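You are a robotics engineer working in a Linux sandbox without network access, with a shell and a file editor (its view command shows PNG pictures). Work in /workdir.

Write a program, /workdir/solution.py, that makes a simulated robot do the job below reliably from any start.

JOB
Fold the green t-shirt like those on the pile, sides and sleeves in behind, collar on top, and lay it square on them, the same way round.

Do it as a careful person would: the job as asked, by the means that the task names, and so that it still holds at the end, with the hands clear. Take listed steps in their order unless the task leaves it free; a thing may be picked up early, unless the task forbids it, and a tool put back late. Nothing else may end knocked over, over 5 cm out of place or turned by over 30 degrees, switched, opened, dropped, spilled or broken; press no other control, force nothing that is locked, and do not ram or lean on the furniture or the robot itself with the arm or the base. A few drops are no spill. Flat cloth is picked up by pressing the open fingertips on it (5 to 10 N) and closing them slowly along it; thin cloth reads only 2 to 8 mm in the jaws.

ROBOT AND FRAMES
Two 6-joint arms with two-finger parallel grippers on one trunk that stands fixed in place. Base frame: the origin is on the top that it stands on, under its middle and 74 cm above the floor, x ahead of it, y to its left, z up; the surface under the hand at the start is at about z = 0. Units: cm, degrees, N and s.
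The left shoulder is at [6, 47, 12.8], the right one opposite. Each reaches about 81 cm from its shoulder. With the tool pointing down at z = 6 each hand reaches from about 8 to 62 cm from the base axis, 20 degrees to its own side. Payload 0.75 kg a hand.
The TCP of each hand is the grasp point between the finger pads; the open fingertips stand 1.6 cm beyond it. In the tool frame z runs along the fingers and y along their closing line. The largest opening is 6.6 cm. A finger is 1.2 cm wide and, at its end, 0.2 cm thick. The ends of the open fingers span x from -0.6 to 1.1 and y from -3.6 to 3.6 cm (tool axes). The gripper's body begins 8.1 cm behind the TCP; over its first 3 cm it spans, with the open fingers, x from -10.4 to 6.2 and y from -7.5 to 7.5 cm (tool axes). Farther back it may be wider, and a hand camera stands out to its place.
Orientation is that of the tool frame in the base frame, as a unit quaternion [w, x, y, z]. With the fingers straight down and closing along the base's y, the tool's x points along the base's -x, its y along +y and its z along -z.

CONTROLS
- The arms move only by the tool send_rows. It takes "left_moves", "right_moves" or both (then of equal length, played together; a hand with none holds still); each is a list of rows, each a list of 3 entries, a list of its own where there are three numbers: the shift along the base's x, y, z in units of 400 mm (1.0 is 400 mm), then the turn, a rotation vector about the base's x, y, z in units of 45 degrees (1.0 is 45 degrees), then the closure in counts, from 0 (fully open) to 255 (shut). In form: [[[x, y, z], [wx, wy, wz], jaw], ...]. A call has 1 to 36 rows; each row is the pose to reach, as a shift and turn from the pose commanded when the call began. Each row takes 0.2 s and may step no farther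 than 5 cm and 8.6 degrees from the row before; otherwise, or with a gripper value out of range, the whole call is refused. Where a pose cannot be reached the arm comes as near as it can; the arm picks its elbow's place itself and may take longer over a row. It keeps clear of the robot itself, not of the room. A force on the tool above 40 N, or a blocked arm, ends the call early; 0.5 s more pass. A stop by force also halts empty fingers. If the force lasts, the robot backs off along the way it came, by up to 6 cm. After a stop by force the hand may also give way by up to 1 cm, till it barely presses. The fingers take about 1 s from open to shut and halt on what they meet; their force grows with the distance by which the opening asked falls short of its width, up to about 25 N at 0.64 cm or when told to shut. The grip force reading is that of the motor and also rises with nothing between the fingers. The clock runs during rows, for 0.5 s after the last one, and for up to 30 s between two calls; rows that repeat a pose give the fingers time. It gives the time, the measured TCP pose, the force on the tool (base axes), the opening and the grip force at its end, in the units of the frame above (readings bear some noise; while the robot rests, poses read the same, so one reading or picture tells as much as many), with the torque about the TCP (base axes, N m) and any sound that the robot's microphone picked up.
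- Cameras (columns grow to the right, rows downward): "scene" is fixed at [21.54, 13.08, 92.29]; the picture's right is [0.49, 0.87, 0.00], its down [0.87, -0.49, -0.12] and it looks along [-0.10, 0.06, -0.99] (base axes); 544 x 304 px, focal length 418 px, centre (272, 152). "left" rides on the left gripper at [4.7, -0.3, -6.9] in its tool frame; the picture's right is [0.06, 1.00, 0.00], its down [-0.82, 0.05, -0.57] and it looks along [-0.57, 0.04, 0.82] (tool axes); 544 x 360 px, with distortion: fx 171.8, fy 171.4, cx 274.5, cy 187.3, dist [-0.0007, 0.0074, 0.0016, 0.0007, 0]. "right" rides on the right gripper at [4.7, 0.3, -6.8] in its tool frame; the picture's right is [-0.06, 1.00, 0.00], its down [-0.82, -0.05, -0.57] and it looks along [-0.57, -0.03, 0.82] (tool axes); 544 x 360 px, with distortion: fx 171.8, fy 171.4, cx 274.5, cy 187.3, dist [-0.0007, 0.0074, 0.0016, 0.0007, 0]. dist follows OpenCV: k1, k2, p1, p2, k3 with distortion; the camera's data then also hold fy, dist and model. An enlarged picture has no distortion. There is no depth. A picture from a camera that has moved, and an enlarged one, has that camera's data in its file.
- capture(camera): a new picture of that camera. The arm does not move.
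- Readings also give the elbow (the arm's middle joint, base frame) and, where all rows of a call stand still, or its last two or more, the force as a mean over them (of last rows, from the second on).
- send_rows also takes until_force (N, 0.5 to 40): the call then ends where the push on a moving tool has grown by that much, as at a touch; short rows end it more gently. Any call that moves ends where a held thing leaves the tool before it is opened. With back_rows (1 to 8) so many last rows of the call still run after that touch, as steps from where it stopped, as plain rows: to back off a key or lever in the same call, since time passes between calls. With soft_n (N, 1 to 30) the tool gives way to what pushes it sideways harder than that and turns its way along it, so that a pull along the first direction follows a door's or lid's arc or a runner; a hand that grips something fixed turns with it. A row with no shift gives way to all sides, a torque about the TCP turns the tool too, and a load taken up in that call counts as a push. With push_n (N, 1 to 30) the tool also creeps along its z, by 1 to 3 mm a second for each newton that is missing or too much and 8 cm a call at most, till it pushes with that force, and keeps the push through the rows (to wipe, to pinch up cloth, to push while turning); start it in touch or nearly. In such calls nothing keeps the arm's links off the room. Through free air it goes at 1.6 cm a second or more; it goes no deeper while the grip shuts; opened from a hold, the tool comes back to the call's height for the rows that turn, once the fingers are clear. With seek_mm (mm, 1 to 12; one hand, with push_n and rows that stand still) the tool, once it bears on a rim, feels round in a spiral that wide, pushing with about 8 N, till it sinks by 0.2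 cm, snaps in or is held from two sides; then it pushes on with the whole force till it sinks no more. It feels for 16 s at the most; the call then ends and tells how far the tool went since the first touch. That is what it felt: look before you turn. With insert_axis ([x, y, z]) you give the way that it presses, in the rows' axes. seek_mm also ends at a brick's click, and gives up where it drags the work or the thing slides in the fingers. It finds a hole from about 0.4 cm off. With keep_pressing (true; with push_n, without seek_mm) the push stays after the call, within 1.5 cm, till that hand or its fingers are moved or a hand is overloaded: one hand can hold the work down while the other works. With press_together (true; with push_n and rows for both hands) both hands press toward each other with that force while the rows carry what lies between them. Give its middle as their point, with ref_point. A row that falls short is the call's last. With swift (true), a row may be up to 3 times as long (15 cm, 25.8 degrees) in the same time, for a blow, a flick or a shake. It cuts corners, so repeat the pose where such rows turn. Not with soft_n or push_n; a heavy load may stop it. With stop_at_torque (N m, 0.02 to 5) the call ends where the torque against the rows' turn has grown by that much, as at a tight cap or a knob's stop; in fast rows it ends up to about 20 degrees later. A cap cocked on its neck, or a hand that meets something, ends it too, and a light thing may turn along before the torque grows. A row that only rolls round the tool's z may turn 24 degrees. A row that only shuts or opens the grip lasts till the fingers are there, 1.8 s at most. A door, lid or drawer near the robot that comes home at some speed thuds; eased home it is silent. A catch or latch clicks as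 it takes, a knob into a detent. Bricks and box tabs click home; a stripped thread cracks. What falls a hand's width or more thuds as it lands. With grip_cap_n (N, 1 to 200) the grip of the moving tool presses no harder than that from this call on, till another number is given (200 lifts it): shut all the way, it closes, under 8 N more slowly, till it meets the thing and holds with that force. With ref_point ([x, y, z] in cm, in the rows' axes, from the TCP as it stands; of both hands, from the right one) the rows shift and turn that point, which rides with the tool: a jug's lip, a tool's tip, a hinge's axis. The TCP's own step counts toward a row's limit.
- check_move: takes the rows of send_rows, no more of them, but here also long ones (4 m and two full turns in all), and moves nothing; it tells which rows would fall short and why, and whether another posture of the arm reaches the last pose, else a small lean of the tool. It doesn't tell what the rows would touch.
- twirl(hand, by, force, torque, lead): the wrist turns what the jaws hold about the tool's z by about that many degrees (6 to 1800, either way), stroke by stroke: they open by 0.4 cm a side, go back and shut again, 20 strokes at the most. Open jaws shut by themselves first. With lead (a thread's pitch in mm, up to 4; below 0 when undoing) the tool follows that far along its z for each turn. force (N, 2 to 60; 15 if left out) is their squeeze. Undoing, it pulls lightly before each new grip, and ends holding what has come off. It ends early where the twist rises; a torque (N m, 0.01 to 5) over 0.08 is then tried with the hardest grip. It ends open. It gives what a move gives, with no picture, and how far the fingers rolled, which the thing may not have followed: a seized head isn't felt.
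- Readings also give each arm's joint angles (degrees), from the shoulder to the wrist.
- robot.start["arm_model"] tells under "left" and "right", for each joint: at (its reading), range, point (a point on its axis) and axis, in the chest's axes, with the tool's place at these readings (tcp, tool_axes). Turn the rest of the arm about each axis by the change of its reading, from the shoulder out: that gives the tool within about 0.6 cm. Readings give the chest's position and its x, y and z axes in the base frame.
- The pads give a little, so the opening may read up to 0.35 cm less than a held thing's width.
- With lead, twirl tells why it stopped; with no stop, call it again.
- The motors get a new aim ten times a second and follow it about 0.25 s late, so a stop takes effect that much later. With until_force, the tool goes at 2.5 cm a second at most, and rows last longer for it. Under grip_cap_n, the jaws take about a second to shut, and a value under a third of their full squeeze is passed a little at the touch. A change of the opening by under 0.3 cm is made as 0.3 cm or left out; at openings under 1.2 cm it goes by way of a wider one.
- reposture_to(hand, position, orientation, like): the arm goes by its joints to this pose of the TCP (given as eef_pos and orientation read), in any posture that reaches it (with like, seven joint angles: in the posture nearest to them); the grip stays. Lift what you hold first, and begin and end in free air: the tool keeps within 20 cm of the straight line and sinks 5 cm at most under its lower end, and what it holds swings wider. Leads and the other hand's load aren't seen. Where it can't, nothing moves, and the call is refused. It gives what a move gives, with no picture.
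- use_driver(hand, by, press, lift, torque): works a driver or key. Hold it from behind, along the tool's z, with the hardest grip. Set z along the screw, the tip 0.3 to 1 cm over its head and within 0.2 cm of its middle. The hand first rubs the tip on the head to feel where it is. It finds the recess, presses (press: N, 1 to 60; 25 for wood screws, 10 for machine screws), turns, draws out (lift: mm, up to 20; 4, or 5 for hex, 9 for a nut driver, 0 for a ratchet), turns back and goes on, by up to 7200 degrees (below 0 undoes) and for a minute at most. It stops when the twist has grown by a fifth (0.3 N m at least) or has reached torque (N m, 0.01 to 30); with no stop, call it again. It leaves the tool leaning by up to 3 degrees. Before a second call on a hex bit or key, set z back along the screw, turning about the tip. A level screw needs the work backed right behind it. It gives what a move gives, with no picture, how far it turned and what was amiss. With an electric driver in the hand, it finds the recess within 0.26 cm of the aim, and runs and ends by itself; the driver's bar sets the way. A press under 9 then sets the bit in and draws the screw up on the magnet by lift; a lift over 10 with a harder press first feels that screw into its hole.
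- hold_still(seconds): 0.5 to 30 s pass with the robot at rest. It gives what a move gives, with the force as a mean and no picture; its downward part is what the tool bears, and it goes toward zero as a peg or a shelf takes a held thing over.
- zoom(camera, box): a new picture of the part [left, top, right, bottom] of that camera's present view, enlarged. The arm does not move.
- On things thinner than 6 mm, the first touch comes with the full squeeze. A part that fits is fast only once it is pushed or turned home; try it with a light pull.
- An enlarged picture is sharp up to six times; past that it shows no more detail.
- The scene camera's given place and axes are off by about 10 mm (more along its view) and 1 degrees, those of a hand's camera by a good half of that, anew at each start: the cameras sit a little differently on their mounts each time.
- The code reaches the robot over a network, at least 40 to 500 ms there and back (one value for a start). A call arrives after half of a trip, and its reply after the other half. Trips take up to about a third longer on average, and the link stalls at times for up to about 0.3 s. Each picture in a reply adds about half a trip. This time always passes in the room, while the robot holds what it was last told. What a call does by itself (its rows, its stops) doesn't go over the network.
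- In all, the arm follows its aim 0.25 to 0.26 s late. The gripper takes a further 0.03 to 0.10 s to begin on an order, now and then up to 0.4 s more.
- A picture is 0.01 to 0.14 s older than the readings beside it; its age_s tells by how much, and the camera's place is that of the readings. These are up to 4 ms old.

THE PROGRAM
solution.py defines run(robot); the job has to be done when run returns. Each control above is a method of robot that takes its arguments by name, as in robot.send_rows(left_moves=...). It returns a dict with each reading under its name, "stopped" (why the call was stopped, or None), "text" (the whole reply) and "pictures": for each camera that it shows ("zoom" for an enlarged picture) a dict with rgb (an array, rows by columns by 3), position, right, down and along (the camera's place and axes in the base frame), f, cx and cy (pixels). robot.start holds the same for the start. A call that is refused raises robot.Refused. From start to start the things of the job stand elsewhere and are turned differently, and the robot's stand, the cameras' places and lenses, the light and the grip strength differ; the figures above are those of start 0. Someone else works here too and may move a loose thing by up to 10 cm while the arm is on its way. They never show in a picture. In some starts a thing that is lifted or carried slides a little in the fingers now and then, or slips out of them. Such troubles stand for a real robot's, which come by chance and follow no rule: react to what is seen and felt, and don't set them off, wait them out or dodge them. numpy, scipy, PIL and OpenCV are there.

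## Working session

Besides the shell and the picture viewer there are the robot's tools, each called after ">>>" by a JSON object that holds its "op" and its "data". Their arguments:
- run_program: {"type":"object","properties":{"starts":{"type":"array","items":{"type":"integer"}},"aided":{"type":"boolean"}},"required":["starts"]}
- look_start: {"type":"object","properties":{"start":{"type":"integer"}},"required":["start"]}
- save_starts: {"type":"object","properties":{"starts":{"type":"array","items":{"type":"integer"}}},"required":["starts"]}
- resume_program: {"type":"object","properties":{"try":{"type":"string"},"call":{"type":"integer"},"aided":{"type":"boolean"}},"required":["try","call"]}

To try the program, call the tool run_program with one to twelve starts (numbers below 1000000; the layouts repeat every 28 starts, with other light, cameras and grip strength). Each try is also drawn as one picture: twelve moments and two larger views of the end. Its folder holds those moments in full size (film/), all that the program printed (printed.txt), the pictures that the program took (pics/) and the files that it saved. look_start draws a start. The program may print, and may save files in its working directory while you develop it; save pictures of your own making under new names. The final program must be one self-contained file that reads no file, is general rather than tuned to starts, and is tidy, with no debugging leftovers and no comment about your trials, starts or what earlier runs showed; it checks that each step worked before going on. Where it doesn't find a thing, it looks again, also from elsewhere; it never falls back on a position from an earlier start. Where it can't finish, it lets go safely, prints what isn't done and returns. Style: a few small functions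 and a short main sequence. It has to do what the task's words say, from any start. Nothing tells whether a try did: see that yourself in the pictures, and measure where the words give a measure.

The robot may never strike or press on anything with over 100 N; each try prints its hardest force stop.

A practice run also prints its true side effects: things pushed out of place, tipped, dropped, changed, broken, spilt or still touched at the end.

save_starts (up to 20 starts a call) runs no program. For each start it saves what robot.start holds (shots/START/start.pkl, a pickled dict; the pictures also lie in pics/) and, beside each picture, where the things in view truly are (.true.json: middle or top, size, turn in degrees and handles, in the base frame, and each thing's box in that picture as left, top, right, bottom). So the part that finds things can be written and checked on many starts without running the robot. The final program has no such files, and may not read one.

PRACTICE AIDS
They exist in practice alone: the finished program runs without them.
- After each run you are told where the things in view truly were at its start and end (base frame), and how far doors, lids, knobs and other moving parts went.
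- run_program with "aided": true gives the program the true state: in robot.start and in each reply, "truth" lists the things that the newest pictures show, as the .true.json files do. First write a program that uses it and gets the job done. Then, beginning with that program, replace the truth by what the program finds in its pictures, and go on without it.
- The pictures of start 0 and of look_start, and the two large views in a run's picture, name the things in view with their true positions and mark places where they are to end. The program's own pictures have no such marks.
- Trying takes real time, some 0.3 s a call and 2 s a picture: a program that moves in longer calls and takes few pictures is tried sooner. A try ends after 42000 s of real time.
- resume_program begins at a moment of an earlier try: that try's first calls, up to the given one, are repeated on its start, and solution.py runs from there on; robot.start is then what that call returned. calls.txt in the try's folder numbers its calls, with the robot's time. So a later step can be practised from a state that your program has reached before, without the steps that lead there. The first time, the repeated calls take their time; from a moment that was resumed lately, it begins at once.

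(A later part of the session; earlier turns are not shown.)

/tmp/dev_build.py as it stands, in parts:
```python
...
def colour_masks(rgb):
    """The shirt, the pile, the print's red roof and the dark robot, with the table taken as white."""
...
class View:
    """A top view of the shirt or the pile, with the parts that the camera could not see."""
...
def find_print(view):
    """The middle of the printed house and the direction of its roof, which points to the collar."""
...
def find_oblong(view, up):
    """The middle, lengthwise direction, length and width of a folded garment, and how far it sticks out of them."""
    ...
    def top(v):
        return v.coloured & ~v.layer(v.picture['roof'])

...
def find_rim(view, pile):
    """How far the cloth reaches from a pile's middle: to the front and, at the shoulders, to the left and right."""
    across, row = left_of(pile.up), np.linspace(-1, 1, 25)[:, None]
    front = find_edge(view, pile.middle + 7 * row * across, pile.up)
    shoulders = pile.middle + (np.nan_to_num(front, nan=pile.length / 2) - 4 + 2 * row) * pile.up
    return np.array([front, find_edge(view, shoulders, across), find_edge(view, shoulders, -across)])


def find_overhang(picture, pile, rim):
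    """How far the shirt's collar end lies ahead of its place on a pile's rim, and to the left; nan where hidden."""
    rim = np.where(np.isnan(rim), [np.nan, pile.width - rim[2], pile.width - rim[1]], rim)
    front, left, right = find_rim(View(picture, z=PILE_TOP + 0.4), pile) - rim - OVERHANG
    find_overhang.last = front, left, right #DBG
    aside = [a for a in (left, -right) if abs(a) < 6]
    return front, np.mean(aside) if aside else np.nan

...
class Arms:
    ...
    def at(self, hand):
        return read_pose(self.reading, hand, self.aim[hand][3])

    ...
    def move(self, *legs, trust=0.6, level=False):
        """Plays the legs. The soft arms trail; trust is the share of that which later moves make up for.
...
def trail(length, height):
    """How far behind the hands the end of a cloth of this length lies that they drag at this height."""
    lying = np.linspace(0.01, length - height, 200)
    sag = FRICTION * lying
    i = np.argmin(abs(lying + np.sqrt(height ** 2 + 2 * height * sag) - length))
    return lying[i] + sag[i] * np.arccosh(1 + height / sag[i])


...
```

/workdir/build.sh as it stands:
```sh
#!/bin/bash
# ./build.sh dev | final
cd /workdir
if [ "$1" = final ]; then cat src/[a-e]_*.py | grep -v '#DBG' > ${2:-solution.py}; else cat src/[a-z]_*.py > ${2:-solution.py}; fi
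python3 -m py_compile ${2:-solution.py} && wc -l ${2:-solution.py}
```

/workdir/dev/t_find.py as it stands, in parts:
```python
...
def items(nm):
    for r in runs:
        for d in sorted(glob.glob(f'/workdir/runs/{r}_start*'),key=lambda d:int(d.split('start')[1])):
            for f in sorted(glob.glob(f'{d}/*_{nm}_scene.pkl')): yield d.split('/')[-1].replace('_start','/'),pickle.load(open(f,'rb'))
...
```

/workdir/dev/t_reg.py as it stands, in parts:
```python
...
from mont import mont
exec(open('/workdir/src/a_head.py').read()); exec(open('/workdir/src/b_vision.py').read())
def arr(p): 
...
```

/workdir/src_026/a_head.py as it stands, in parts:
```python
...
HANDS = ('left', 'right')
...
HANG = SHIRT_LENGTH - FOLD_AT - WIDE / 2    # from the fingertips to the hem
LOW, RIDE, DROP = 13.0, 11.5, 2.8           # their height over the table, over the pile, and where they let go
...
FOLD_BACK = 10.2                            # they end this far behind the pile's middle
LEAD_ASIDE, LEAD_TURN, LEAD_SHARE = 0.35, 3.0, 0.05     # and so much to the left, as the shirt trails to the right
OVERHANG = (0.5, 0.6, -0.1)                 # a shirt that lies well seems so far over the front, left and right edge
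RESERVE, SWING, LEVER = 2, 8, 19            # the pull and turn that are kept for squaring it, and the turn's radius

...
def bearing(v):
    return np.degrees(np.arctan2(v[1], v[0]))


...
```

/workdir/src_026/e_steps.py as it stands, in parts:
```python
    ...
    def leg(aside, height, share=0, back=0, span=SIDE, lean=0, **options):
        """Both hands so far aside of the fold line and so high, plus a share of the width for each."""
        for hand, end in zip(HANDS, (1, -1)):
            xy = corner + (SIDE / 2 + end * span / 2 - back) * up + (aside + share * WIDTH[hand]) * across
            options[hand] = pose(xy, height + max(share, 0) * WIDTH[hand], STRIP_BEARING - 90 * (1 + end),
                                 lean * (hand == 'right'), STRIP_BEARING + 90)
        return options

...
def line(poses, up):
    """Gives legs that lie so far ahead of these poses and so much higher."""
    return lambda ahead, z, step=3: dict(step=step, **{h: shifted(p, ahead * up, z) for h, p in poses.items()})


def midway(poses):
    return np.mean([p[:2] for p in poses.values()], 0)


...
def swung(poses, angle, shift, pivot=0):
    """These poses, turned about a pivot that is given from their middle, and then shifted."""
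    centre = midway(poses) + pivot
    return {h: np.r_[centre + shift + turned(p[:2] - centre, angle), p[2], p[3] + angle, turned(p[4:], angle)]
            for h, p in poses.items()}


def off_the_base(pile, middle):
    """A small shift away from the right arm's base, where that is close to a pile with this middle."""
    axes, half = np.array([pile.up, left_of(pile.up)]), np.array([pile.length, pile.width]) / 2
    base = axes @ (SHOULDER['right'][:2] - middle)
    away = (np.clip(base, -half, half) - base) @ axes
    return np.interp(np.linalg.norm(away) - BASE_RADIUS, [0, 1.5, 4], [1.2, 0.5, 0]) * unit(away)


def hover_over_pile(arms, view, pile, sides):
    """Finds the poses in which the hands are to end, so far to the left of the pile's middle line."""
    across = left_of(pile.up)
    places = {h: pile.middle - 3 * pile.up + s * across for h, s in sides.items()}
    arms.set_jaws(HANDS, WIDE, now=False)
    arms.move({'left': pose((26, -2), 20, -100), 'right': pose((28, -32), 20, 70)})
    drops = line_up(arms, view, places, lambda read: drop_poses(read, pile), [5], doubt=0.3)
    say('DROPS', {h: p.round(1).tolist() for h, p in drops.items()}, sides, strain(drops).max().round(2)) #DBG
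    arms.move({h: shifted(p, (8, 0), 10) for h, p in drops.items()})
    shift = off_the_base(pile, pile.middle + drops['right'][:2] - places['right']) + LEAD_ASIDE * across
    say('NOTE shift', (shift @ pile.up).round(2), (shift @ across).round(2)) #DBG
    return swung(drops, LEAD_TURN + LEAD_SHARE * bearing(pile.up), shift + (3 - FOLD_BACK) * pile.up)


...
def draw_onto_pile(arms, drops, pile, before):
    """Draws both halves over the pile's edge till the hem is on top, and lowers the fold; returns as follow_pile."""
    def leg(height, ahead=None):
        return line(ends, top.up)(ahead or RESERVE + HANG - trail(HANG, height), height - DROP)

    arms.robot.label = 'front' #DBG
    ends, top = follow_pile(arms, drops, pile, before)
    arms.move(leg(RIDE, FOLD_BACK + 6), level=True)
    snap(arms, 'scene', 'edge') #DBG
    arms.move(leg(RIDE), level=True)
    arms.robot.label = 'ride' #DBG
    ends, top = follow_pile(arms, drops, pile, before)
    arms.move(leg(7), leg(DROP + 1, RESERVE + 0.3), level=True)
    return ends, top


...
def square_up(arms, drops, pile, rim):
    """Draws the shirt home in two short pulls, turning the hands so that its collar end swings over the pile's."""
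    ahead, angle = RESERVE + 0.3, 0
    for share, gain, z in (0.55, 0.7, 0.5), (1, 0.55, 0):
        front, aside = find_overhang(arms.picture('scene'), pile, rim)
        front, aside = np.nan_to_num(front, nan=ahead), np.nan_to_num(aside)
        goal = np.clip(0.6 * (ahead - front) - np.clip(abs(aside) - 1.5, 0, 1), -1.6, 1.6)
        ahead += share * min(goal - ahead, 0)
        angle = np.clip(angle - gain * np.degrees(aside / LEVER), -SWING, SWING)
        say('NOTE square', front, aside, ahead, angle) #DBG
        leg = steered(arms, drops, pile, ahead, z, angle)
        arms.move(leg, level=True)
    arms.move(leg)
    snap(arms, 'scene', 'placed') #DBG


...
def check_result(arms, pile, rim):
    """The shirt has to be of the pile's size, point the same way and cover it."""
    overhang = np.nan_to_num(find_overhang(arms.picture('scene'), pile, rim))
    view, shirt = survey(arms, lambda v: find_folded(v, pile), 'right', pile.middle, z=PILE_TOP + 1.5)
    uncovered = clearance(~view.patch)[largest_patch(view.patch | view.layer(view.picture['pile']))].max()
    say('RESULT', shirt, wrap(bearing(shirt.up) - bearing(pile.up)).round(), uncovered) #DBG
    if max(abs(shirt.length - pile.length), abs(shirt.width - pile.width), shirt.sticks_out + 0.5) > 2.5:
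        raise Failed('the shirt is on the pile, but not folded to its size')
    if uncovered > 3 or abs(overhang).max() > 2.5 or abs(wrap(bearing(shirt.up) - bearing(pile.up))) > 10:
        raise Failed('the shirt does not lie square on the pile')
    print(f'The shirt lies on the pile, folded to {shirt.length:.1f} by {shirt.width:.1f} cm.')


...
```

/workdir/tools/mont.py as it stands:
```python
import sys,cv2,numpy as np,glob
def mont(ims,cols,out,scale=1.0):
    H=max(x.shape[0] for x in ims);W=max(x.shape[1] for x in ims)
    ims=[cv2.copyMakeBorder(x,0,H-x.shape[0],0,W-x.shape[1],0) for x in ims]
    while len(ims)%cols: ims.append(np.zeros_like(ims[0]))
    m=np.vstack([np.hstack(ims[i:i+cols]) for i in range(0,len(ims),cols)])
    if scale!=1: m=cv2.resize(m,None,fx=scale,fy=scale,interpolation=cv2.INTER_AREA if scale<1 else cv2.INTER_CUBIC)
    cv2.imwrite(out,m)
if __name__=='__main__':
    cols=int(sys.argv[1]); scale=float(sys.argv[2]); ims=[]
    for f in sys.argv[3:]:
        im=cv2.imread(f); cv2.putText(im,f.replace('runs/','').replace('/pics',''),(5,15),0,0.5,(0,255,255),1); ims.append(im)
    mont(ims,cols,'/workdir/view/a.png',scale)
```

View /workdir/view/a.png

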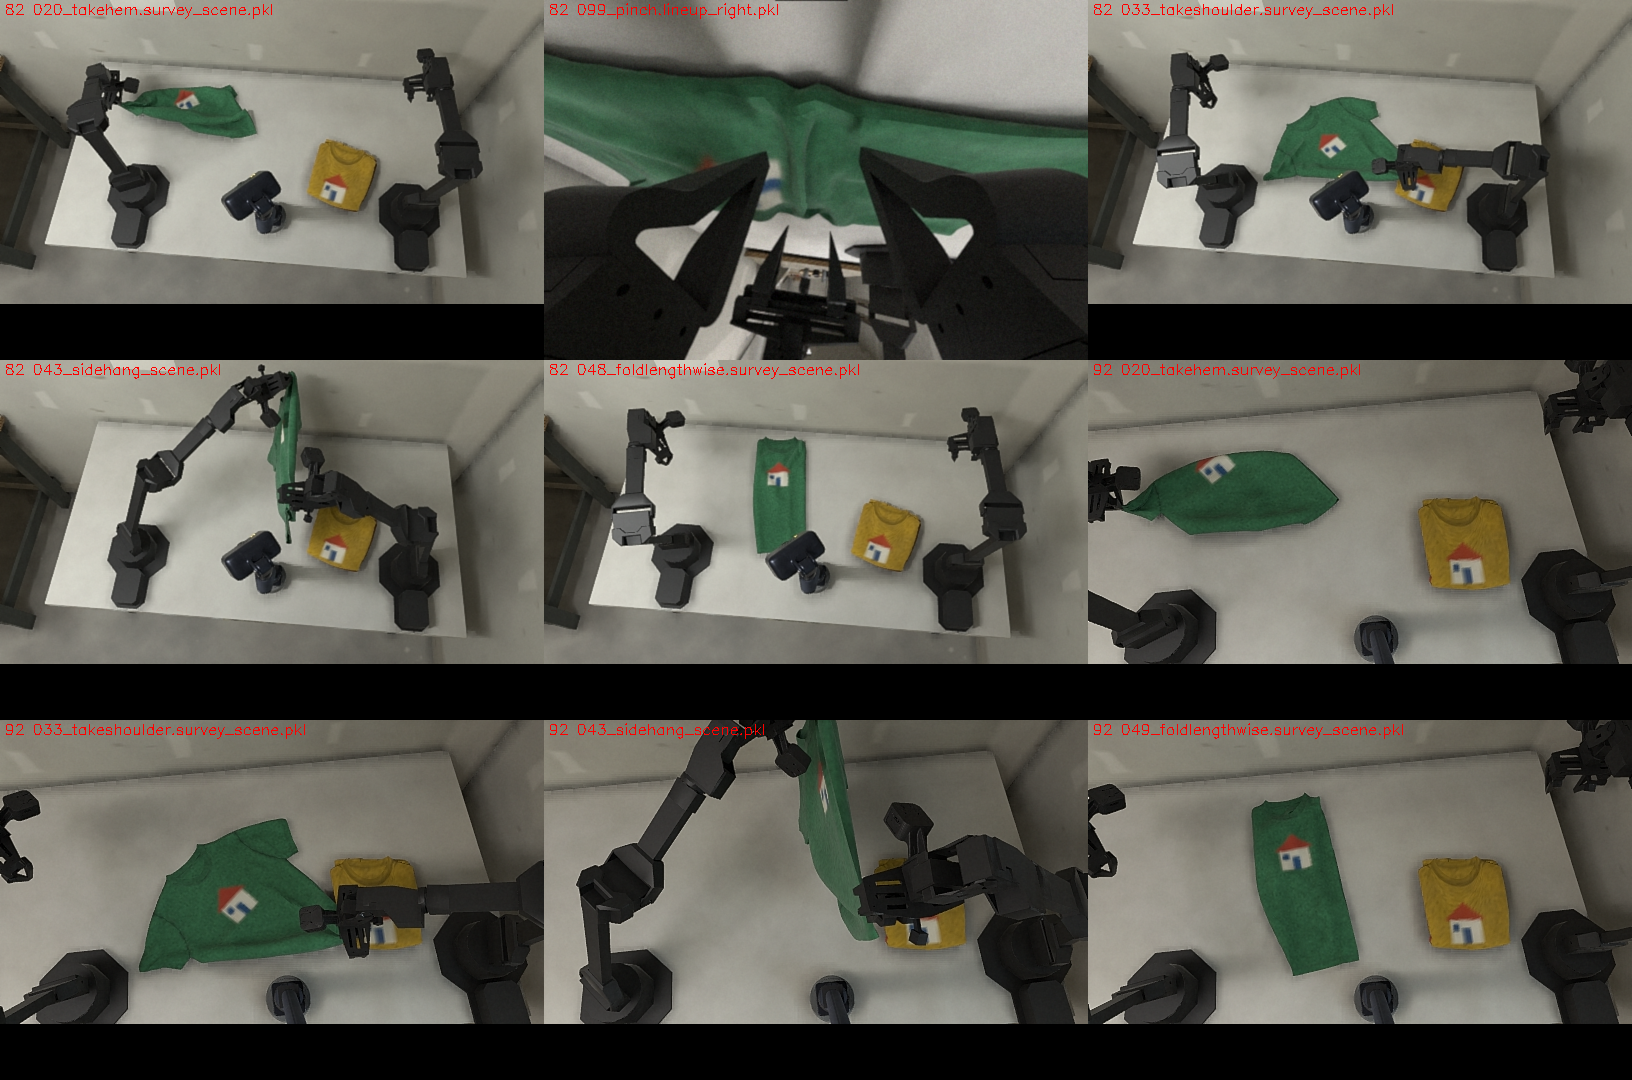

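```bash
cd /workdir; cat > /tmp/p3.py <<'E'
import sys,glob,json,cv2,numpy as np,importlib.util,warnings
warnings.simplefilter('ignore')
spec=importlib.util.spec_from_file_location('s','/tmp/dev_build.py'); S=importlib.util.module_from_spec(spec); spec.loader.exec_module(S)
def load(f):
    p={k:(np.array(v,float) if isinstance(v,list) else v) for k,v in json.load(open(f)).items()}
    p['rgb']=cv2.imread(f[:-4]+'png')[...,::-1].copy(); p.update(S.colour_masks(p['rgb'])); return p
for run,idx in (('02[346]',(-2,-1)),('027',(-5,-4,-3,-2))):
  A=[]
  for r in sorted(glob.glob('/workdir/runs/%s_start*'%run)):
    fs=sorted(glob.glob(r+'/pics/*_scene.json')); n=[int(f.split('/')[-1][:3]) for f in fs]
    k=[i for i in range(1,len(n)-1) if n[i+1]==n[i]+1 and i<len(n)+idx[0]-2]
    if not k: continue
    before=S.View(load(fs[k[-1]]),'pile',3.5)
    try: pile=S.find_oblong(before,S.find_print(before)[1])
    except Exception as e: continue
    rim=S.find_rim(before,pile); o=np.array([S.find_overhang(load(fs[i]),pile,rim) for i in idx]); A.append(o)
    print(r[14:],'front',o[:,0].round(1),'aside',o[:,1].round(1))
  A=np.array(A); print('mean',np.nanmean(A,0).T.round(2),'diff',np.nanmean(np.diff(A,axis=1),0).T.round(2),np.nanstd(np.diff(A,axis=1),0).T.round(2))
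for h in (11.5,9,7,5,3.8,2.8): print(h,round(S.HANG-S.trail(S.HANG,h),2),round(S.HANG+2.5-S.trail(S.HANG+2.5,h),2))
E
python3 /tmp/p3.py
```

```text
023_start282 front [1.8 0.2] aside [nan 0.8]
023_start283 front [ 1. -2.] aside [0.6 1.2]
023_start285 front [ 1. -1.] aside [-1.7 -1.4]
023_start287 front [nan 0.2] aside [ nan -1.4]
023_start289 front [2. 1.] aside [nan 1.3]
023_start292 front [1.8 0.5] aside [-0.4 -0.5]
023_start293 front [ 2.5 -0.2] aside [0.6 0.2]
023_start294 front [nan 0.5] aside [nan  0.]
023_start296 front [2.2 1.8] aside [2.  0.9]
023_start298 front [ 1.  -0.5] aside [-0.8 -0.4]
023_start304 front [nan 0.5] aside [ nan -0.6]
023_start305 front [ 0.2 -2.1] aside [nan  1.]
024_start308 front [nan 2.5] aside [-3.1  0.2]
024_start309 front [ nan -0.5] aside [nan 1.6]
024_start314 front [nan  2.] aside [nan 0.6]
024_start316 front [1.9 0. ] aside [ nan -0.8]
024_start318 front [ 1.2 -0.2] aside [ nan -0.5]
024_start319 front [ 1.5 -0.2] aside [ nan -1.2]
024_start325 front [ 1.2 -0.8] aside [nan 0.5]
024_start329 front [0.8 0. ] aside [0.9 0.8]
024_start330 front [2.4 0.8] aside [ nan -0.8]
024_start331 front [1.8 0.5] aside [-1.6 -1.5]
024_start335 front [2.5 0.5] aside [ nan -1.2]
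026_start336 front [1.5 0.8] aside [ nan -0.8]
026_start337 front [nan  0.] aside [nan 3.2]
026_start340 front [ nan -0.5] aside [nan 0.4]
026_start342 front [ 1.5 -0.8] aside [ nan -2.7]
026_start345 front [1.5 1.8] aside [nan -1.]
026_start350 front [ nan -0.8] aside [ nan -1.2]
026_start351 front [ nan -2.8] aside [ nan -0.7]
026_start353 front [nan  0.] aside [ nan -0.7]
026_start355 front [1.5 0.5] aside [-0.6 -0.7]
026_start356 front [1.2 0. ] aside [ nan -1.2]
026_start358 front [ 1.  -0.2] aside [ nan -0.3]
mean [[ 1.52  0.04]
 [-0.39 -0.21]] diff [[-1.52]
 [ 0.27]] [[0.72]
 [1.1 ]]
027_start365 front [ nan  1.  -0.2 -1.5] aside [nan 2.5 1.9 1.5]
027_start366 front [ 2.2  1.2  0.2 -0.2] aside [ nan -1.  -0.8 -0.8]
027_start370 front [3.4 1.2 1.  0.2] aside [ nan -1.  -0.4 -0.1]
027_start371 front [1.8 2.  1.  0. ] aside [ nan -0.6 -0.6 -1.4]
027_start375 front [2.8 1.  0.2 0. ] aside [-1.1 -2.4 -1.5 -1.5]
027_start377 front [ 1.8  1.2  0.2 -0.5] aside [ nan -1.6 -1.4 -1. ]
027_start378 front [nan 0.5 0.5 0.2] aside [-0.6 -0.1 -0.1  0.2]
027_start379 front [ nan  1.2 -0.2 -0.5] aside [ nan -3.6 -2.1 -2.1]
027_start385 front [ nan  0.8  0.2 -0.2] aside [ nan  0.4  0.2 -0.5]
027_start387 front [ 2.   1.   1.  -0.2] aside [-0.1 -0.4 -0.4  0.3]
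027_start388 front [ 3.5  1.   0.2 -0.5] aside [ nan -1.8 -1.5 -1.2]
027_start390 front [4.  1.5 1.2 0.5] aside [ nan  0.6 -0.2 -0.8]
mean [[ 2.67  1.15  0.46 -0.23]
 [-0.6  -0.74 -0.57 -0.62]] diff [[-1.39 -0.69 -0.69]
 [-0.33  0.17 -0.05]] [[0.93 0.47 0.34]
 [0.72 0.61 0.43]]
11.5 7.21 6.71
9 4.81 4.52
7 3.22 3.06
5 1.93 1.77
3.8 1.25 1.14
2.8 0.72 0.75
```

```bash
cd /workdir; for d in src_023 src_024 src_025 src; do echo $d; grep -hE "^(SHIRT_LENGTH|FOLD_BACK|LEAD_ASIDE|WIDTH)" $d/a_head.py | cut -c1-70; done; for r in 023 024 026 027; do echo $r $(cat runs/${r}_start*/printed.txt | grep -oE "folded to [0-9.]+ by [0-9.]+" | sed 's/folded to //; s/ by /x/'); done
```

```text
src_023
SHIRT_LENGTH, PRINT_AT, FOLD_AT = 46.7, 16.85, 24.7     # from the col
WIDTH = {'left': 22.7, 'right': 19.8}       # cloth between the side f
FOLD_BACK = 10.6                            # they end this far behind
LEAD_ASIDE, LEAD_TURN, LEAD_SHARE = 0.35, 3.8, 0.05     # and so much 
src_024
SHIRT_LENGTH, PRINT_AT, FOLD_AT = 46.7, 16.85, 24.5     # from the col
WIDTH = {'left': 22.7, 'right': 19.8}       # cloth between the side f
FOLD_BACK = 10.3                            # they end this far behind
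LEAD_ASIDE, LEAD_TURN, LEAD_SHARE = 0.35, 3.3, 0.05     # and so much 
src_025
SHIRT_LENGTH, PRINT_AT, FOLD_AT = 46.7, 16.85, 24.0     # from the col
WIDTH = {'left': 22.7, 'right': 19.8}       # cloth between the side f
FOLD_BACK = 10.3                            # they end this far behind
LEAD_ASIDE, LEAD_TURN, LEAD_SHARE = 0.35, 3.0, 0.05     # and so much 
src
SHIRT_LENGTH, PRINT_AT, FOLD_AT = 46.7, 16.85, 24.0     # from the col
WIDTH = {'left': 22.2, 'right': 19.8}       # cloth between the side f
FOLD_BACK = 10.2                            # they end this far behind
LEAD_ASIDE, LEAD_TURN, LEAD_SHARE = 0.35, 3.0, 0.05     # and so much 
023 24.7x20.6 24.1x20.9 25.7x21.4 25.3x20.3 25.8x20.8 24.8x21.1 24.4x20.9 25.2x21.0 25.9x20.3 24.9x20.4 25.6x20.6 24.0x21.0
024 24.7x19.9 23.9x20.5 24.1x20.8 24.2x21.9 23.2x21.7 24.6x20.0 25.3x20.5 25.7x21.9 25.3x20.9
026 24.8x20.0 24.4x20.4 24.4x20.4 24.6x21.6 25.9x22.5 24.0x23.1 23.2x21.3 23.7x20.9 24.7x20.3 24.7x20.8 24.2x22.5 23.9x21.6
027 23.8x19.5 23.8x20.6 25.0x21.9 24.1x21.9 24.0x21.1 23.7x20.6 24.4x19.5 24.7x20.6 23.8x21.0 23.8x20.1 24.0x20.3
```

```bash
cd /workdir; python3 - <<'E'
p='src/e_steps.py'; s=open(p).read()
def rep(a,b):
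    global s
    assert s.count(a)==1,a
    s=s.replace(a,b)
rep('''    def leg(height, ahead=None):
        return line(ends, top.up)(ahead or RESERVE + HANG - trail(HANG, height), height - DROP)
''','''    def leg(height, spare):
        return line(ends, top.up)(HANG - trail(HANG, height) + spare, height - DROP)
''')
rep("arms.move(leg(RIDE, FOLD_BACK + 6), level=True)","arms.move(leg(RIDE, 9), level=True)")
rep("arms.move(leg(RIDE), level=True)","arms.move(leg(RIDE, 0.4 * RESERVE), level=True)")
rep("arms.move(leg(7), leg(DROP + 1, RESERVE + 0.3), level=True)","arms.move(leg(7, RESERVE), leg(DROP + 1, RESERVE), level=True)")
rep('''    ahead, angle = RESERVE + 0.3, 0
    for share, gain, z in (0.55, 0.7, 0.5), (1, 0.55, 0):
''','''    angle = 0
    for share, gain, z in (0.55, 0.85, 0.5), (1, 0.6, 0):
        ahead = (midway({h: arms.at(h) for h in HANDS}) - midway(drops)) @ pile.up
''')
rep("goal = np.clip(0.6 * (ahead - front) - np.clip(abs(aside) - 1.5, 0, 1), -1.6, 1.6)",
    "goal = np.clip(0.55 * (ahead - front) - np.interp(abs(aside), [1.2, 2.5], [0, 0.7]), -1.6, 1.6)")
rep('''    shift = off_the_base(pile, pile.middle + drops['right'][:2] - places['right']) + LEAD_ASIDE * across
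''','''    shift = off_the_base(pile, pile.middle + drops['right'][:2] - places['right'])
    turn = LEAD_TURN + LEAD_SHARE * bearing(pile.up) - np.degrees(shift @ across / LEVER)
''')
rep('''    return swung(drops, LEAD_TURN + LEAD_SHARE * bearing(pile.up), shift + (3 - FOLD_BACK) * pile.up)''',
'''    return swung(drops, turn, shift + LEAD_ASIDE * across + (3 - FOLD_BACK) * pile.up)''')
open(p,'w').write(s)
p='src/a_head.py'; s=open(p).read()
rep("46.7, 16.85, 24.0 ","46.7, 16.85, 24.2 ")
rep("FOLD_BACK = 10.2 ","FOLD_BACK = 10.4 ")
rep("0.35, 3.0, 0.05","0.35, 4.7, 0.05")
rep("RESERVE, SWING, LEVER = 2, 8, 19            #","RESERVE, SWING, LEVER = 1.1, 9, 19          #")
open(p,'w').write(s)
E
./build.sh dev /tmp/dev_build.py; cd dev; (python3 /tmp/dryB.py 1,7,14 "{'find_overhang':lambda *a:(1.2,3.0)}" 2>&1 | grep -E "sim time|shift|square|steered|    " > /tmp/b.txt) &
(python3 /tmp/dryC.py 1,22,25 "{'find_overhang':lambda *a:(4.0,-3.0)}" 2>&1 | grep -E "sim time|shift|square|steered|    " > /tmp/c.txt) ; wait; cat /tmp/b.txt; echo; cat /tmp/c.txt; grep -A8 "NOTE push" /tmp/dryC/start25/log.txt | cut -c1-260 | tail -22
```

```text
1169 /tmp/dev_build.py
1 sim time 142 rows 438 calls 56 cpu 4.6
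NOTE shift 0.0 0.76
NOTE square 1.2 3.0 1.017661865348389 -7.6896967241242065
NOTE steered 1 0.02
NOTE square 1.2 3.0 -0.8200699626710704 -9.0
NOTE steered 1 0.02
7 sim time 144 rows 440 calls 59 cpu 4.5
NOTE shift 0.0 0.0
NOTE square 1.2 3.0 1.0176618653483895 -7.6896967241242065
NOTE steered 1 0.0
NOTE square 1.2 3.0 -0.8200699626710707 -9.0
NOTE steered 1 0.0
14 sim time 144 rows 437 calls 59 cpu 6.2
NOTE shift 0.0 0.0
NOTE square 1.2 3.0 1.0176618653483898 -7.6896967241242065
NOTE steered 1 0.0
NOTE square 1.2 3.0 -0.8200699626710704 -9.0
NOTE steered 1 0.0

1 sim time 144 rows 444 calls 58 cpu 4.7
NOTE shift 0.0 0.76
NOTE square 4.0 -3.0 0.1758775274508637 7.6896967241242065
NOTE steered 1 0.0
NOTE square 4.0 -3.0 -1.6 9.0
NOTE steered 1 0.02
     squareup.steered 0.6 {'l': [-10, -21, 7, -104, -49, -28], 'r': [-4, -32, 7, 87, -48, 11]}
     layonpile.squareup 0.6 {'l': [-10, -21, 7, -104, -49, -28], 'r': [-4, -32, 7, 87, -48, 11]}
22 sim time 147 rows 460 calls 58 cpu 5.1
NOTE shift -0.0 0.29
NOTE square 4.0 -3.0 0.17587752745086416 7.6896967241242065
NOTE steered 1 0.0
NOTE square 4.0 -3.0 -1.6 9.0
NOTE steered 1 0.0
25 sim time 148 rows 465 calls 57 cpu 7.2
NOTE shift 0.0 0.2
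NOTE square 4.0 -3.0 0.1758775274508637 7.6896967241242065
NOTE steered 1 0.0
NOTE square 4.0 -3.0 -1.6 9.0
NOTE steered 1 0.0
     squareup.steered 0.7 {'l': [-12, -15, 7, -123, -55, -9], 'r': [-10, -29, 7, 92, -7, 25]}
     layonpile.squareup 0.7 {'l': [-12, -15, 7, -123, -55, -9], 'r': [-10, -29, 7, 93, -2, 20]}
NOTE push [-0.  0.  0.]
#82 layonpile.drawontopile rows=4 t=120.2 real=0/5 | l [7.2, -16.6, 15.6, -102.6, -21.0, -38.0] err=[0.0, 0.0, 2.1, 0.0, 0.0, 0.0] F=[0.4, 0.1, 1.3] w=0.4 | r [7.0, -30.6, 15.6, 79.4, -22.3, -1.1] err=[-0.0, 0.0, -0.2, 0.0, 0.0, -0.0] F=[-0.5, -0.4, 0.4] w=0.4
      own=[[17.2, 9.3, 0.6], [12.1, 10.8, 0.2], [16.8, 15.8, 0.1], [-0.4, 10.8, 0.7]] neck=[9.1, 17.2, 0.2]
#83 cap scene t=120.6 real=0/5
#84 layonpile.drawontopile rows=3 t=121.9 real=0/5 | l [-1.4, -16.0, 15.6, -103.6, -24.0, -37.5] err=[-0.0, 0.0, -0.7, 0.0, 0.0, 0.0] F=[0.4, 0.1, 1.3] w=0.4 | r [-1.5, -29.9, 15.6, 78.4, -26.4, -3.1] err=[-0.0, 0.0, -0.6, 0.0, -0.0, 0.0] F=[-0.5, -0.4, 0.4] w
      own=[[17.2, 9.3, 0.6], [12.1, 10.8, 0.2], [16.8, 15.8, 0.1], [-0.4, 10.8, 0.7]] neck=[9.1, 17.2, 0.2]
#85 cap scene t=122.3 real=0/5
NOTE push [-0.  0.  0.]
#86 layonpile.drawontopile rows=4 t=123.8 real=0/6 | l [-6.7, -15.6, 7.9, -102.0, -43.0, -37.8] err=[0.0, -0.0, -1.2, 0.0, 0.0, 0.0] F=[0.4, 0.1, 1.3] w=0.4 | r [-6.8, -29.5, 7.9, 79.7, -20.0, 5.7] err=[0.0, 0.0, -0.1, 0.0, -0.0, -0.0] F=[-0.5, -0.4, 0.4] w=0.
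      own=[[17.2, 9.3, 0.6], [12.1, 10.8, 0.2], [16.8, 15.8, 0.1], [-0.4, 10.8, 0.7]] neck=[9.1, 17.2, 0.2]
#87 cap scene t=124.2 real=0/6
NOTE square 4.0 -3.0 0.1758775274508637 7.6896967241242065
#88 check t=124.2 real=0/6
NOTE steered 1 0.0
#89 layonpile.squareup rows=4 t=125.7 real=0/6 | l [-9.0, -15.1, 7.3, -97.4, -48.6, -25.3] err=[0.0, 0.0, -0.2, 0.0, 0.0, -0.0] F=[0.4, 0.1, 1.3] w=0.4 | r [-7.8, -29.0, 7.5, 87.5, -11.3, 12.8] err=[0.0, 0.0, -0.0, 0.0, 0.0, -0.0] F=[-0.5, -0.4, 0.4] w=0.4
      own=[[17.2, 9.3, 0.6], [12.1, 10.8, 0.2], [16.8, 15.8, 0.1], [-0.4, 10.8, 0.7]] neck=[9.1, 17.2, 0.2]
```

```bash
cd /workdir; ls runs/027_start390/film; python3 - <<'E'
import sys,cv2,glob; sys.path.insert(0,'/workdir/tools')
from mont import mont
fs=sorted(glob.glob('/workdir/runs/027_start390/film/*.png'))
ims=[]
for f in fs[8:11]:
    i=cv2.imread(f); h,w=i.shape[:2]; ims.append(cv2.resize(i[int(.15*h):int(.85*h),int(.3*w):int(.8*w)],(640,504),interpolation=cv2.INTER_CUBIC))
for n in (116,119,122):
    i=cv2.imread('/workdir/runs/027_start390/pics/%d_scene.png'%n); ims.append(cv2.resize(i[80:238,260:460],(640,504),interpolation=cv2.INTER_CUBIC))
mont(ims,3,'/workdir/view/a.png')
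E
```

```text
00_0s.png
01_10s.png
02_32s.png
03_50s.png
04_71s.png
05_95s.png
06_101s.png
07_114s.png
08_138s.png
09_164s.png
10_186s.png
11_188s.png
```

View /workdir/view/a.png

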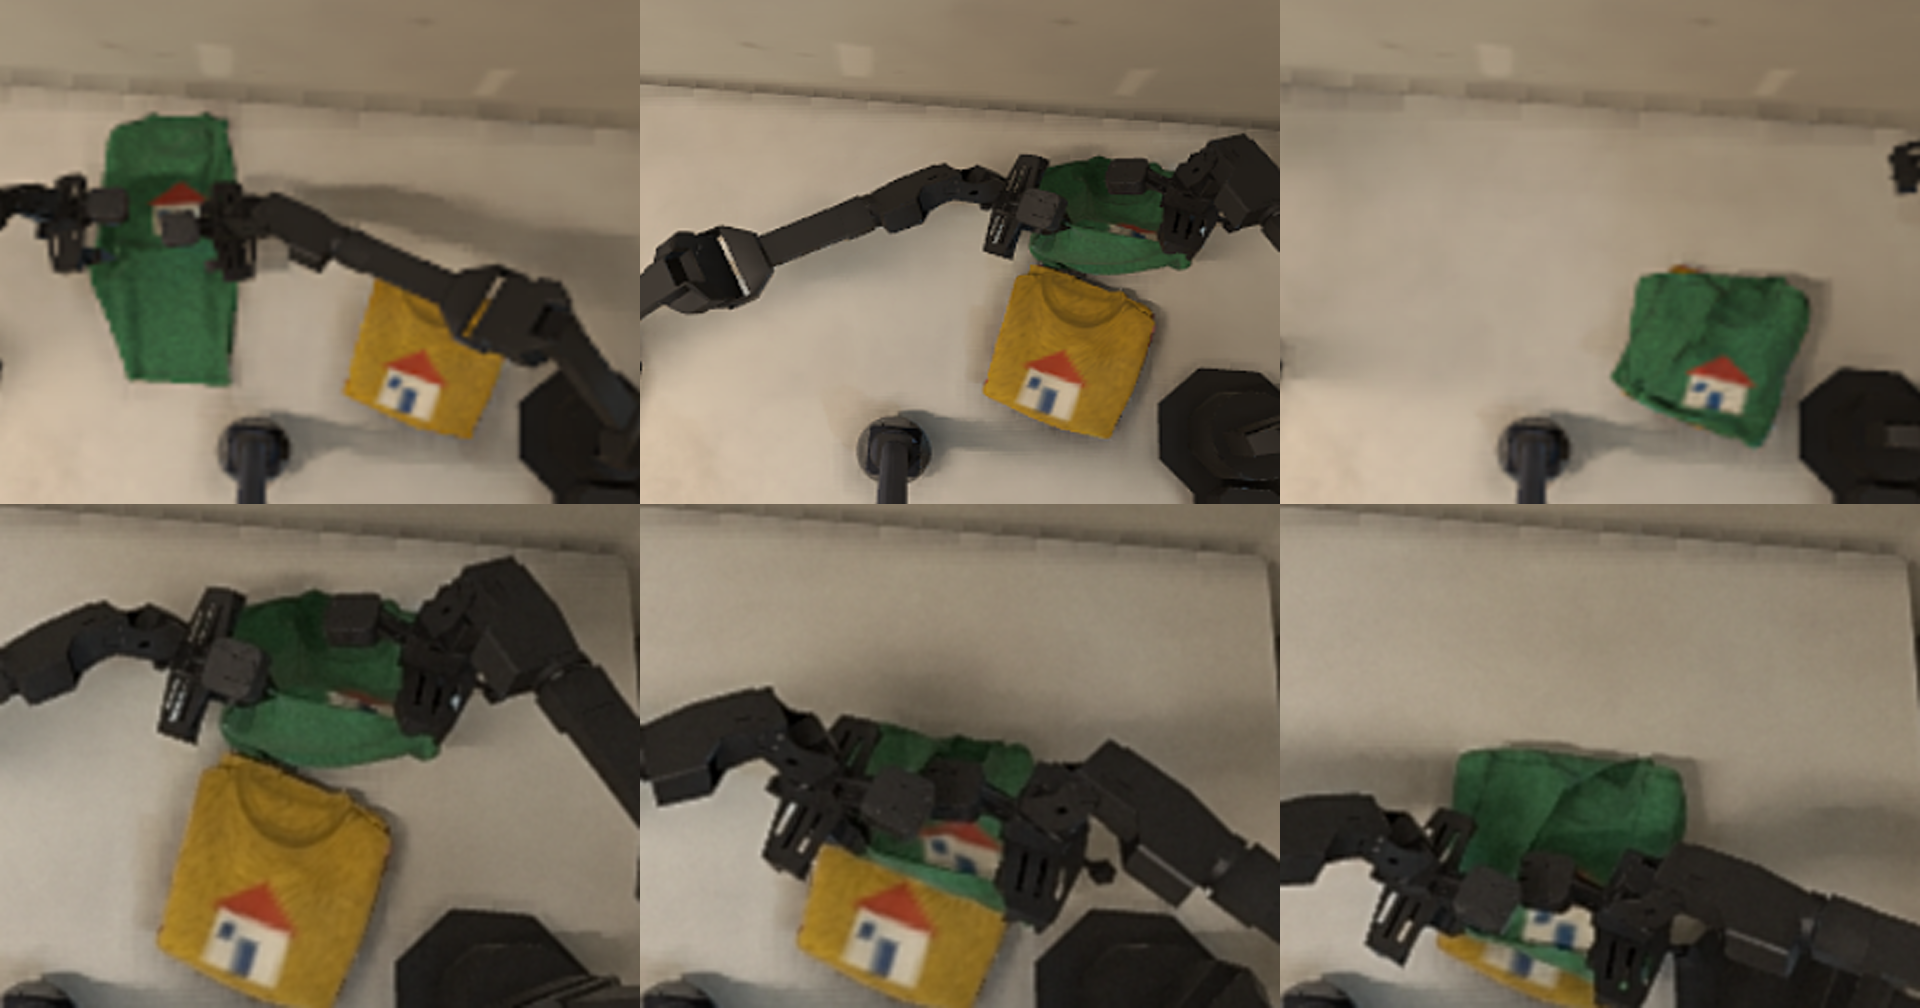

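```bash
cd /workdir; ./build.sh final; awk 'length>120' solution.py | wc -l; grep -n "say(\|snap(\|DBG" solution.py; rm -rf src_027; cp -r src src_027; cp solution.py src_027/final.py
```

```text
1080 solution.py
0
```

>>> {"op": "run_program", "data": {"starts": [392,393,394,395,396,397,398,399,400,401,402,403]}}

```text
start 392: the program ran to its end; ended at 214 s after 135 calls; force stops 0; side effects: none; picture: runs/028_start392/film.png
truly, at the start (base frame, cm): green t-shirt middle [20.1, 0.1, 2.6], its own corners (two of the hem, then the upper outer ends) [[20.4, -5.9, 0.6], [16.9, -1.8, 0.2], [23.6, -0.1, 0.1], [6.3, 4.9, 0.7]], the middle of its top edge [17.9, 5.2, 0.2], 20% lying open; folded yellow t-shirt middle [13.8, -23.4, 3.1], turned -106.0 degrees; folded red t-shirt middle [14.5, -24.6, 1.0], turned -108.0 degrees
truly, at the end (base frame, cm): green t-shirt middle [12.4, -22.4, 5.5], its own corners (two of the hem, then the upper outer ends) [[22.4, -22.8, 4.6], [21.1, -26.0, 4.7], [17.4, -21.5, 5.6], [15.8, -26.5, 5.2]], the middle of its top edge [25.6, -26.7, 6.1], 30% lying open; folded yellow t-shirt middle [13.8, -23.4, 3.1], turned -106.0 degrees; folded red t-shirt middle [14.5, -24.6, 1.0], turned -108.0 degrees
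The shirt lies on the pile, folded to 25.0 by 22.2 cm.

start 393: the program ran to its end; ended at 158 s after 97 calls; force stops 0; side effects: none; picture: runs/028_start393/film.png
truly, at the start (base frame, cm): green t-shirt middle [12.4, 19.2, 2.6], its own corners (two of the hem, then the upper outer ends) [[15.8, 14.4, 0.6], [10.7, 15.9, 0.2], [15.4, 20.9, 0.1], [-1.8, 15.9, 0.7]], the middle of its top edge [7.7, 22.3, 0.2], 20% lying open; folded yellow t-shirt middle [6.1, -25.1, 3.1], turned -77.0 degrees; folded red t-shirt middle [7.4, -25.0, 1.0], turned -80.0 degrees
truly, at the end (base frame, cm): green t-shirt middle [4.5, -24.1, 5.4], its own corners (two of the hem, then the upper outer ends) [[12.0, -16.0, 5.1], [14.3, -24.6, 5.9], [8.5, -19.0, 5.5], [10.9, -26.3, 6.2]], the middle of its top edge [17.1, -22.2, 4.3], 29% lying open; folded yellow t-shirt middle [6.1, -25.1, 3.1], turned -77.0 degrees; folded red t-shirt middle [7.4, -25.0, 1.0], turned -80.0 degrees
The shirt lies on the pile, folded to 25.5 by 22.1 cm.

start 394: the program ran to its end; ended at 155 s after 94 calls; force stops 0; side effects: none; picture: runs/028_start394/film.png
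truly, at the start (base frame, cm): green t-shirt middle [15.2, 17.7, 2.6], its own corners (two of the hem, then the upper outer ends) [[17.6, 12.2, 0.6], [12.8, 14.8, 0.2], [18.5, 18.7, 0.1], [0.6, 17.4, 0.7]], the middle of its top edge [11.3, 21.6, 0.2], 20% lying open; folded yellow t-shirt middle [13.8, -23.0, 3.1], turned -80.0 degrees; folded red t-shirt middle [15.1, -22.9, 1.0], turned -83.0 degrees
truly, at the end (base frame, cm): green t-shirt middle [12.9, -23.5, 5.3], its own corners (two of the hem, then the upper outer ends) [[23.3, -20.7, 5.2], [23.7, -25.8, 5.3], [16.3, -18.1, 5.5], [19.2, -28.1, 5.9]], the middle of its top edge [24.5, -20.5, 4.9], 27% lying open; folded yellow t-shirt middle [13.7, -23.0, 3.1], turned -81.0 degrees; folded red t-shirt middle [15.1, -22.9, 1.0], turned -83.0 degrees
The shirt lies on the pile, folded to 24.1 by 20.3 cm.

start 395: the program ran to its end; ended at 176 s after 94 calls; force stops 0; side effects: none; picture: runs/028_start395/film.png
truly, at the start (base frame, cm): green t-shirt middle [20.1, 19.0, 2.6], its own corners (two of the hem, then the upper outer ends) [[23.3, 13.9, 0.6], [18.2, 15.8, 0.2], [23.3, 20.5, 0.1], [5.7, 16.5, 0.7]], the middle of its top edge [15.7, 22.3, 0.2], 20% lying open; folded yellow t-shirt middle [13.9, -25.1, 3.1], turned -90.0 degrees; folded red t-shirt middle [14.8, -26.0, 1.0], turned -93.0 degrees
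truly, at the end (base frame, cm): green t-shirt middle [12.6, -24.7, 5.3], its own corners (two of the hem, then the upper outer ends) [[23.6, -21.8, 5.1], [22.6, -26.5, 5.1], [17.4, -20.2, 5.4], [16.8, -30.7, 5.1]], the middle of its top edge [24.6, -23.2, 4.6], 27% lying open; folded yellow t-shirt middle [13.7, -25.1, 3.1], turned -90.0 degrees; folded red t-shirt middle [14.7, -25.9, 1.0], turned -92.0 degrees
The shirt lies on the pile, folded to 24.0 by 20.1 cm.

start 396: the program ran to its end; ended at 144 s after 96 calls; force stops 0; side effects: none; picture: runs/028_start396/film.png
truly, at the start (base frame, cm): green t-shirt middle [17.2, 16.9, 2.6], its own corners (two of the hem, then the upper outer ends) [[20.2, 11.7, 0.6], [15.2, 13.7, 0.2], [20.4, 18.3, 0.1], [2.8, 14.9, 0.7]], the middle of its top edge [12.9, 20.4, 0.2], 20% lying open; folded yellow t-shirt middle [14.2, -25.5, 3.1], turned -104.0 degrees; folded red t-shirt middle [15.0, -26.8, 1.0], turned -107.0 degrees
truly, at the end (base frame, cm): green t-shirt middle [13.7, -25.8, 5.4], its own corners (two of the hem, then the upper outer ends) [[24.0, -23.8, 5.2], [21.5, -31.2, 6.0], [19.2, -24.0, 5.5], [19.7, -30.7, 5.7]], the middle of its top edge [25.6, -29.6, 4.0], 29% lying open; folded yellow t-shirt middle [14.1, -25.5, 3.1], turned -104.0 degrees; folded red t-shirt middle [15.0, -26.8, 1.0], turned -107.0 degrees
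The shirt lies on the pile, folded to 24.2 by 22.0 cm.

start 397: the program ran to its end; ended at 160 s after 94 calls; force stops 0; side effects: none; picture: runs/028_start397/film.png
truly, at the start (base frame, cm): green t-shirt middle [22.3, 19.6, 2.6], its own corners (two of the hem, then the upper outer ends) [[24.4, 14.0, 0.6], [19.8, 16.9, 0.2], [25.7, 20.5, 0.1], [7.7, 20.0, 0.7]], the middle of its top edge [18.6, 23.8, 0.2], 20% lying open; folded yellow t-shirt middle [17.0, -21.8, 3.1], turned -61.0 degrees; folded red t-shirt middle [18.3, -21.9, 1.0], turned -63.0 degrees
truly, at the end (base frame, cm): green t-shirt middle [15.9, -22.1, 5.2], its own corners (two of the hem, then the upper outer ends) [[23.3, -13.2, 5.1], [26.5, -19.9, 5.2], [17.6, -15.4, 5.5], [22.0, -23.5, 5.1]], the middle of its top edge [26.2, -15.5, 4.6], 29% lying open; folded yellow t-shirt middle [16.8, -21.9, 3.1], turned -60.0 degrees; folded red t-shirt middle [18.0, -22.0, 1.0], turned -63.0 degrees
The shirt lies on the pile, folded to 24.3 by 20.9 cm.

start 398: the program ran to its end; ended at 204 s after 112 calls; force stops 0; side effects: none; picture: runs/028_start398/film.png
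truly, at the start (base frame, cm): green t-shirt middle [20.8, 15.9, 2.6], its own corners (two of the hem, then the upper outer ends) [[20.9, 10.0, 0.6], [17.5, 14.2, 0.2], [24.3, 15.6, 0.1], [7.2, 21.2, 0.7]], the middle of its top edge [18.7, 21.1, 0.2], 21% lying open; folded yellow t-shirt middle [16.4, -23.8, 3.1], turned -106.0 degrees
truly, at the end (base frame, cm): green t-shirt middle [15.1, -23.9, 5.2], its own corners (two of the hem, then the upper outer ends) [[27.9, -21.4, 4.8], [22.5, -31.3, 5.4], [21.4, -21.5, 5.2], [17.3, -29.9, 5.0]], the middle of its top edge [27.9, -25.4, 4.3], 30% lying open; folded yellow t-shirt middle [16.4, -23.8, 3.1], turned -106.0 degrees; folded red t-shirt middle [17.2, -25.0, 1.0], turned -108.0 degrees
The shirt lies on the pile, folded to 25.0 by 21.3 cm.

start 399: the program ran to its end; ended at 146 s after 98 calls; force stops 0; side effects: none; picture: runs/028_start399/film.png
truly, at the start (base frame, cm): green t-shirt middle [21.0, 11.6, 2.6], its own corners (two of the hem, then the upper outer ends) [[20.9, 5.6, 0.6], [17.7, 9.9, 0.2], [24.5, 11.2, 0.1], [7.6, 17.4, 0.7]], the middle of its top edge [19.1, 16.8, 0.2], 20% lying open; folded yellow t-shirt middle [14.2, -24.4, 3.1], turned -115.0 degrees; folded red t-shirt middle [14.7, -25.0, 1.0], turned -118.0 degrees
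truly, at the end (base frame, cm): green t-shirt middle [12.9, -23.8, 5.4], its own corners (two of the hem, then the upper outer ends) [[26.7, -21.8, 4.7], [18.6, -30.2, 4.8], [19.1, -23.3, 5.1], [13.2, -30.2, 5.1]], the middle of its top edge [25.5, -27.9, 4.3], 29% lying open; folded yellow t-shirt middle [14.2, -24.4, 3.1], turned -115.0 degrees; folded red t-shirt middle [14.7, -25.0, 1.0], turned -118.0 degrees
The shirt lies on the pile, folded to 24.7 by 20.8 cm.

start 400: the program ran to its end; ended at 183 s after 95 calls; force stops 0; side effects: none; picture: runs/028_start400/film.png
truly, at the start (base frame, cm): green t-shirt middle [23.6, 18.2, 2.6], its own corners (two of the hem, then the upper outer ends) [[24.8, 12.4, 0.6], [20.7, 15.8, 0.2], [27.0, 18.6, 0.1], [9.2, 20.8, 0.7]], the middle of its top edge [20.5, 22.9, 0.2], 20% lying open; folded yellow t-shirt middle [20.5, -24.1, 3.1], turned -93.0 degrees; folded red t-shirt middle [21.4, -25.3, 1.0], turned -96.0 degrees
truly, at the end (base frame, cm): green t-shirt middle [19.7, -23.9, 5.6], its own corners (two of the hem, then the upper outer ends) [[31.3, -21.4, 4.7], [24.6, -23.9, 5.6], [25.5, -21.2, 6.3], [23.7, -29.1, 5.2]], the middle of its top edge [32.3, -24.7, 4.0], 28% lying open; folded yellow t-shirt middle [20.1, -24.0, 3.1], turned -95.0 degrees; folded red t-shirt middle [21.3, -25.3, 1.0], turned -96.0 degrees
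The shirt lies on the pile, folded to 24.7 by 20.6 cm.

start 401: the program ran to its end; ended at 151 s after 96 calls; force stops 0; side effects: none; picture: runs/028_start401/film.png
truly, at the start (base frame, cm): green t-shirt middle [15.3, 11.5, 2.6], its own corners (two of the hem, then the upper outer ends) [[15.1, 5.5, 0.6], [12.0, 9.9, 0.2], [18.8, 11.0, 0.1], [2.0, 17.4, 0.7]], the middle of its top edge [13.5, 16.7, 0.2], 21% lying open; folded yellow t-shirt middle [11.1, -21.7, 3.1], turned -109.0 degrees; folded red t-shirt middle [11.7, -22.7, 1.0], turned -112.0 degrees
truly, at the end (base frame, cm): green t-shirt middle [9.6, -21.2, 5.3], its own corners (two of the hem, then the upper outer ends) [[21.2, -18.6, 5.2], [17.3, -30.6, 5.1], [15.4, -20.1, 5.1], [13.3, -26.0, 4.7]], the middle of its top edge [22.0, -25.8, 4.3], 30% lying open; folded yellow t-shirt middle [11.1, -21.7, 3.1], turned -109.0 degrees; folded red t-shirt middle [11.7, -22.7, 1.0], turned -112.0 degrees
The shirt lies on the pile, folded to 25.2 by 21.9 cm.

start 402: the program ran to its end; ended at 152 s after 94 calls; force stops 0; side effects: none; picture: runs/028_start402/film.png
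truly, at the start (base frame, cm): green t-shirt middle [22.9, 14.1, 2.6], its own corners (two of the hem, then the upper outer ends) [[25.9, 8.9, 0.6], [20.9, 10.9, 0.2], [26.1, 15.5, 0.1], [8.5, 12.0, 0.7]], the middle of its top edge [18.6, 17.6, 0.2], 20% lying open
truly, at the end (base frame, cm): green t-shirt middle [20.9, -9.7, 5.4], its own corners (two of the hem, then the upper outer ends) [[31.9, -5.0, 5.2], [32.1, -14.8, 5.6], [25.5, -5.7, 5.5], [23.8, -16.2, 5.7]], the middle of its top edge [33.0, -8.8, 5.0], 27% lying open; folded yellow t-shirt middle [21.9, -9.6, 3.1], turned -92.0 degrees
The shirt lies on the pile, folded to 23.5 by 21.3 cm.

start 403: the program ran to its end; ended at 167 s after 94 calls; force stops 0; side effects: none; picture: runs/028_start403/film.png
truly, at the start (base frame, cm): green t-shirt middle [18.7, 7.8, 2.6], its own corners (two of the hem, then the upper outer ends) [[19.4, 1.9, 0.6], [15.6, 5.7, 0.2], [22.2, 7.9, 0.1], [4.6, 11.7, 0.7]], the middle of its top edge [16.1, 12.7, 0.2], 20% lying open; folded yellow t-shirt middle [24.3, -25.6, 3.1], turned -74.0 degrees; folded red t-shirt middle [25.7, -25.4, 1.0], turned -77.0 degrees
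truly, at the end (base frame, cm): green t-shirt middle [23.4, -25.5, 5.5], its own corners (two of the hem, then the upper outer ends) [[31.8, -15.9, 4.8], [29.2, -23.8, 5.8], [34.6, -25.7, 5.1], [28.5, -28.7, 5.1]], the middle of its top edge [34.6, -19.4, 4.3], 31% lying open; folded yellow t-shirt middle [24.3, -25.6, 3.1], turned -74.0 degrees; folded red t-shirt middle [25.7, -25.4, 1.0], turned -77.0 degrees
The shirt lies on the pile, folded to 24.4 by 22.0 cm.
```

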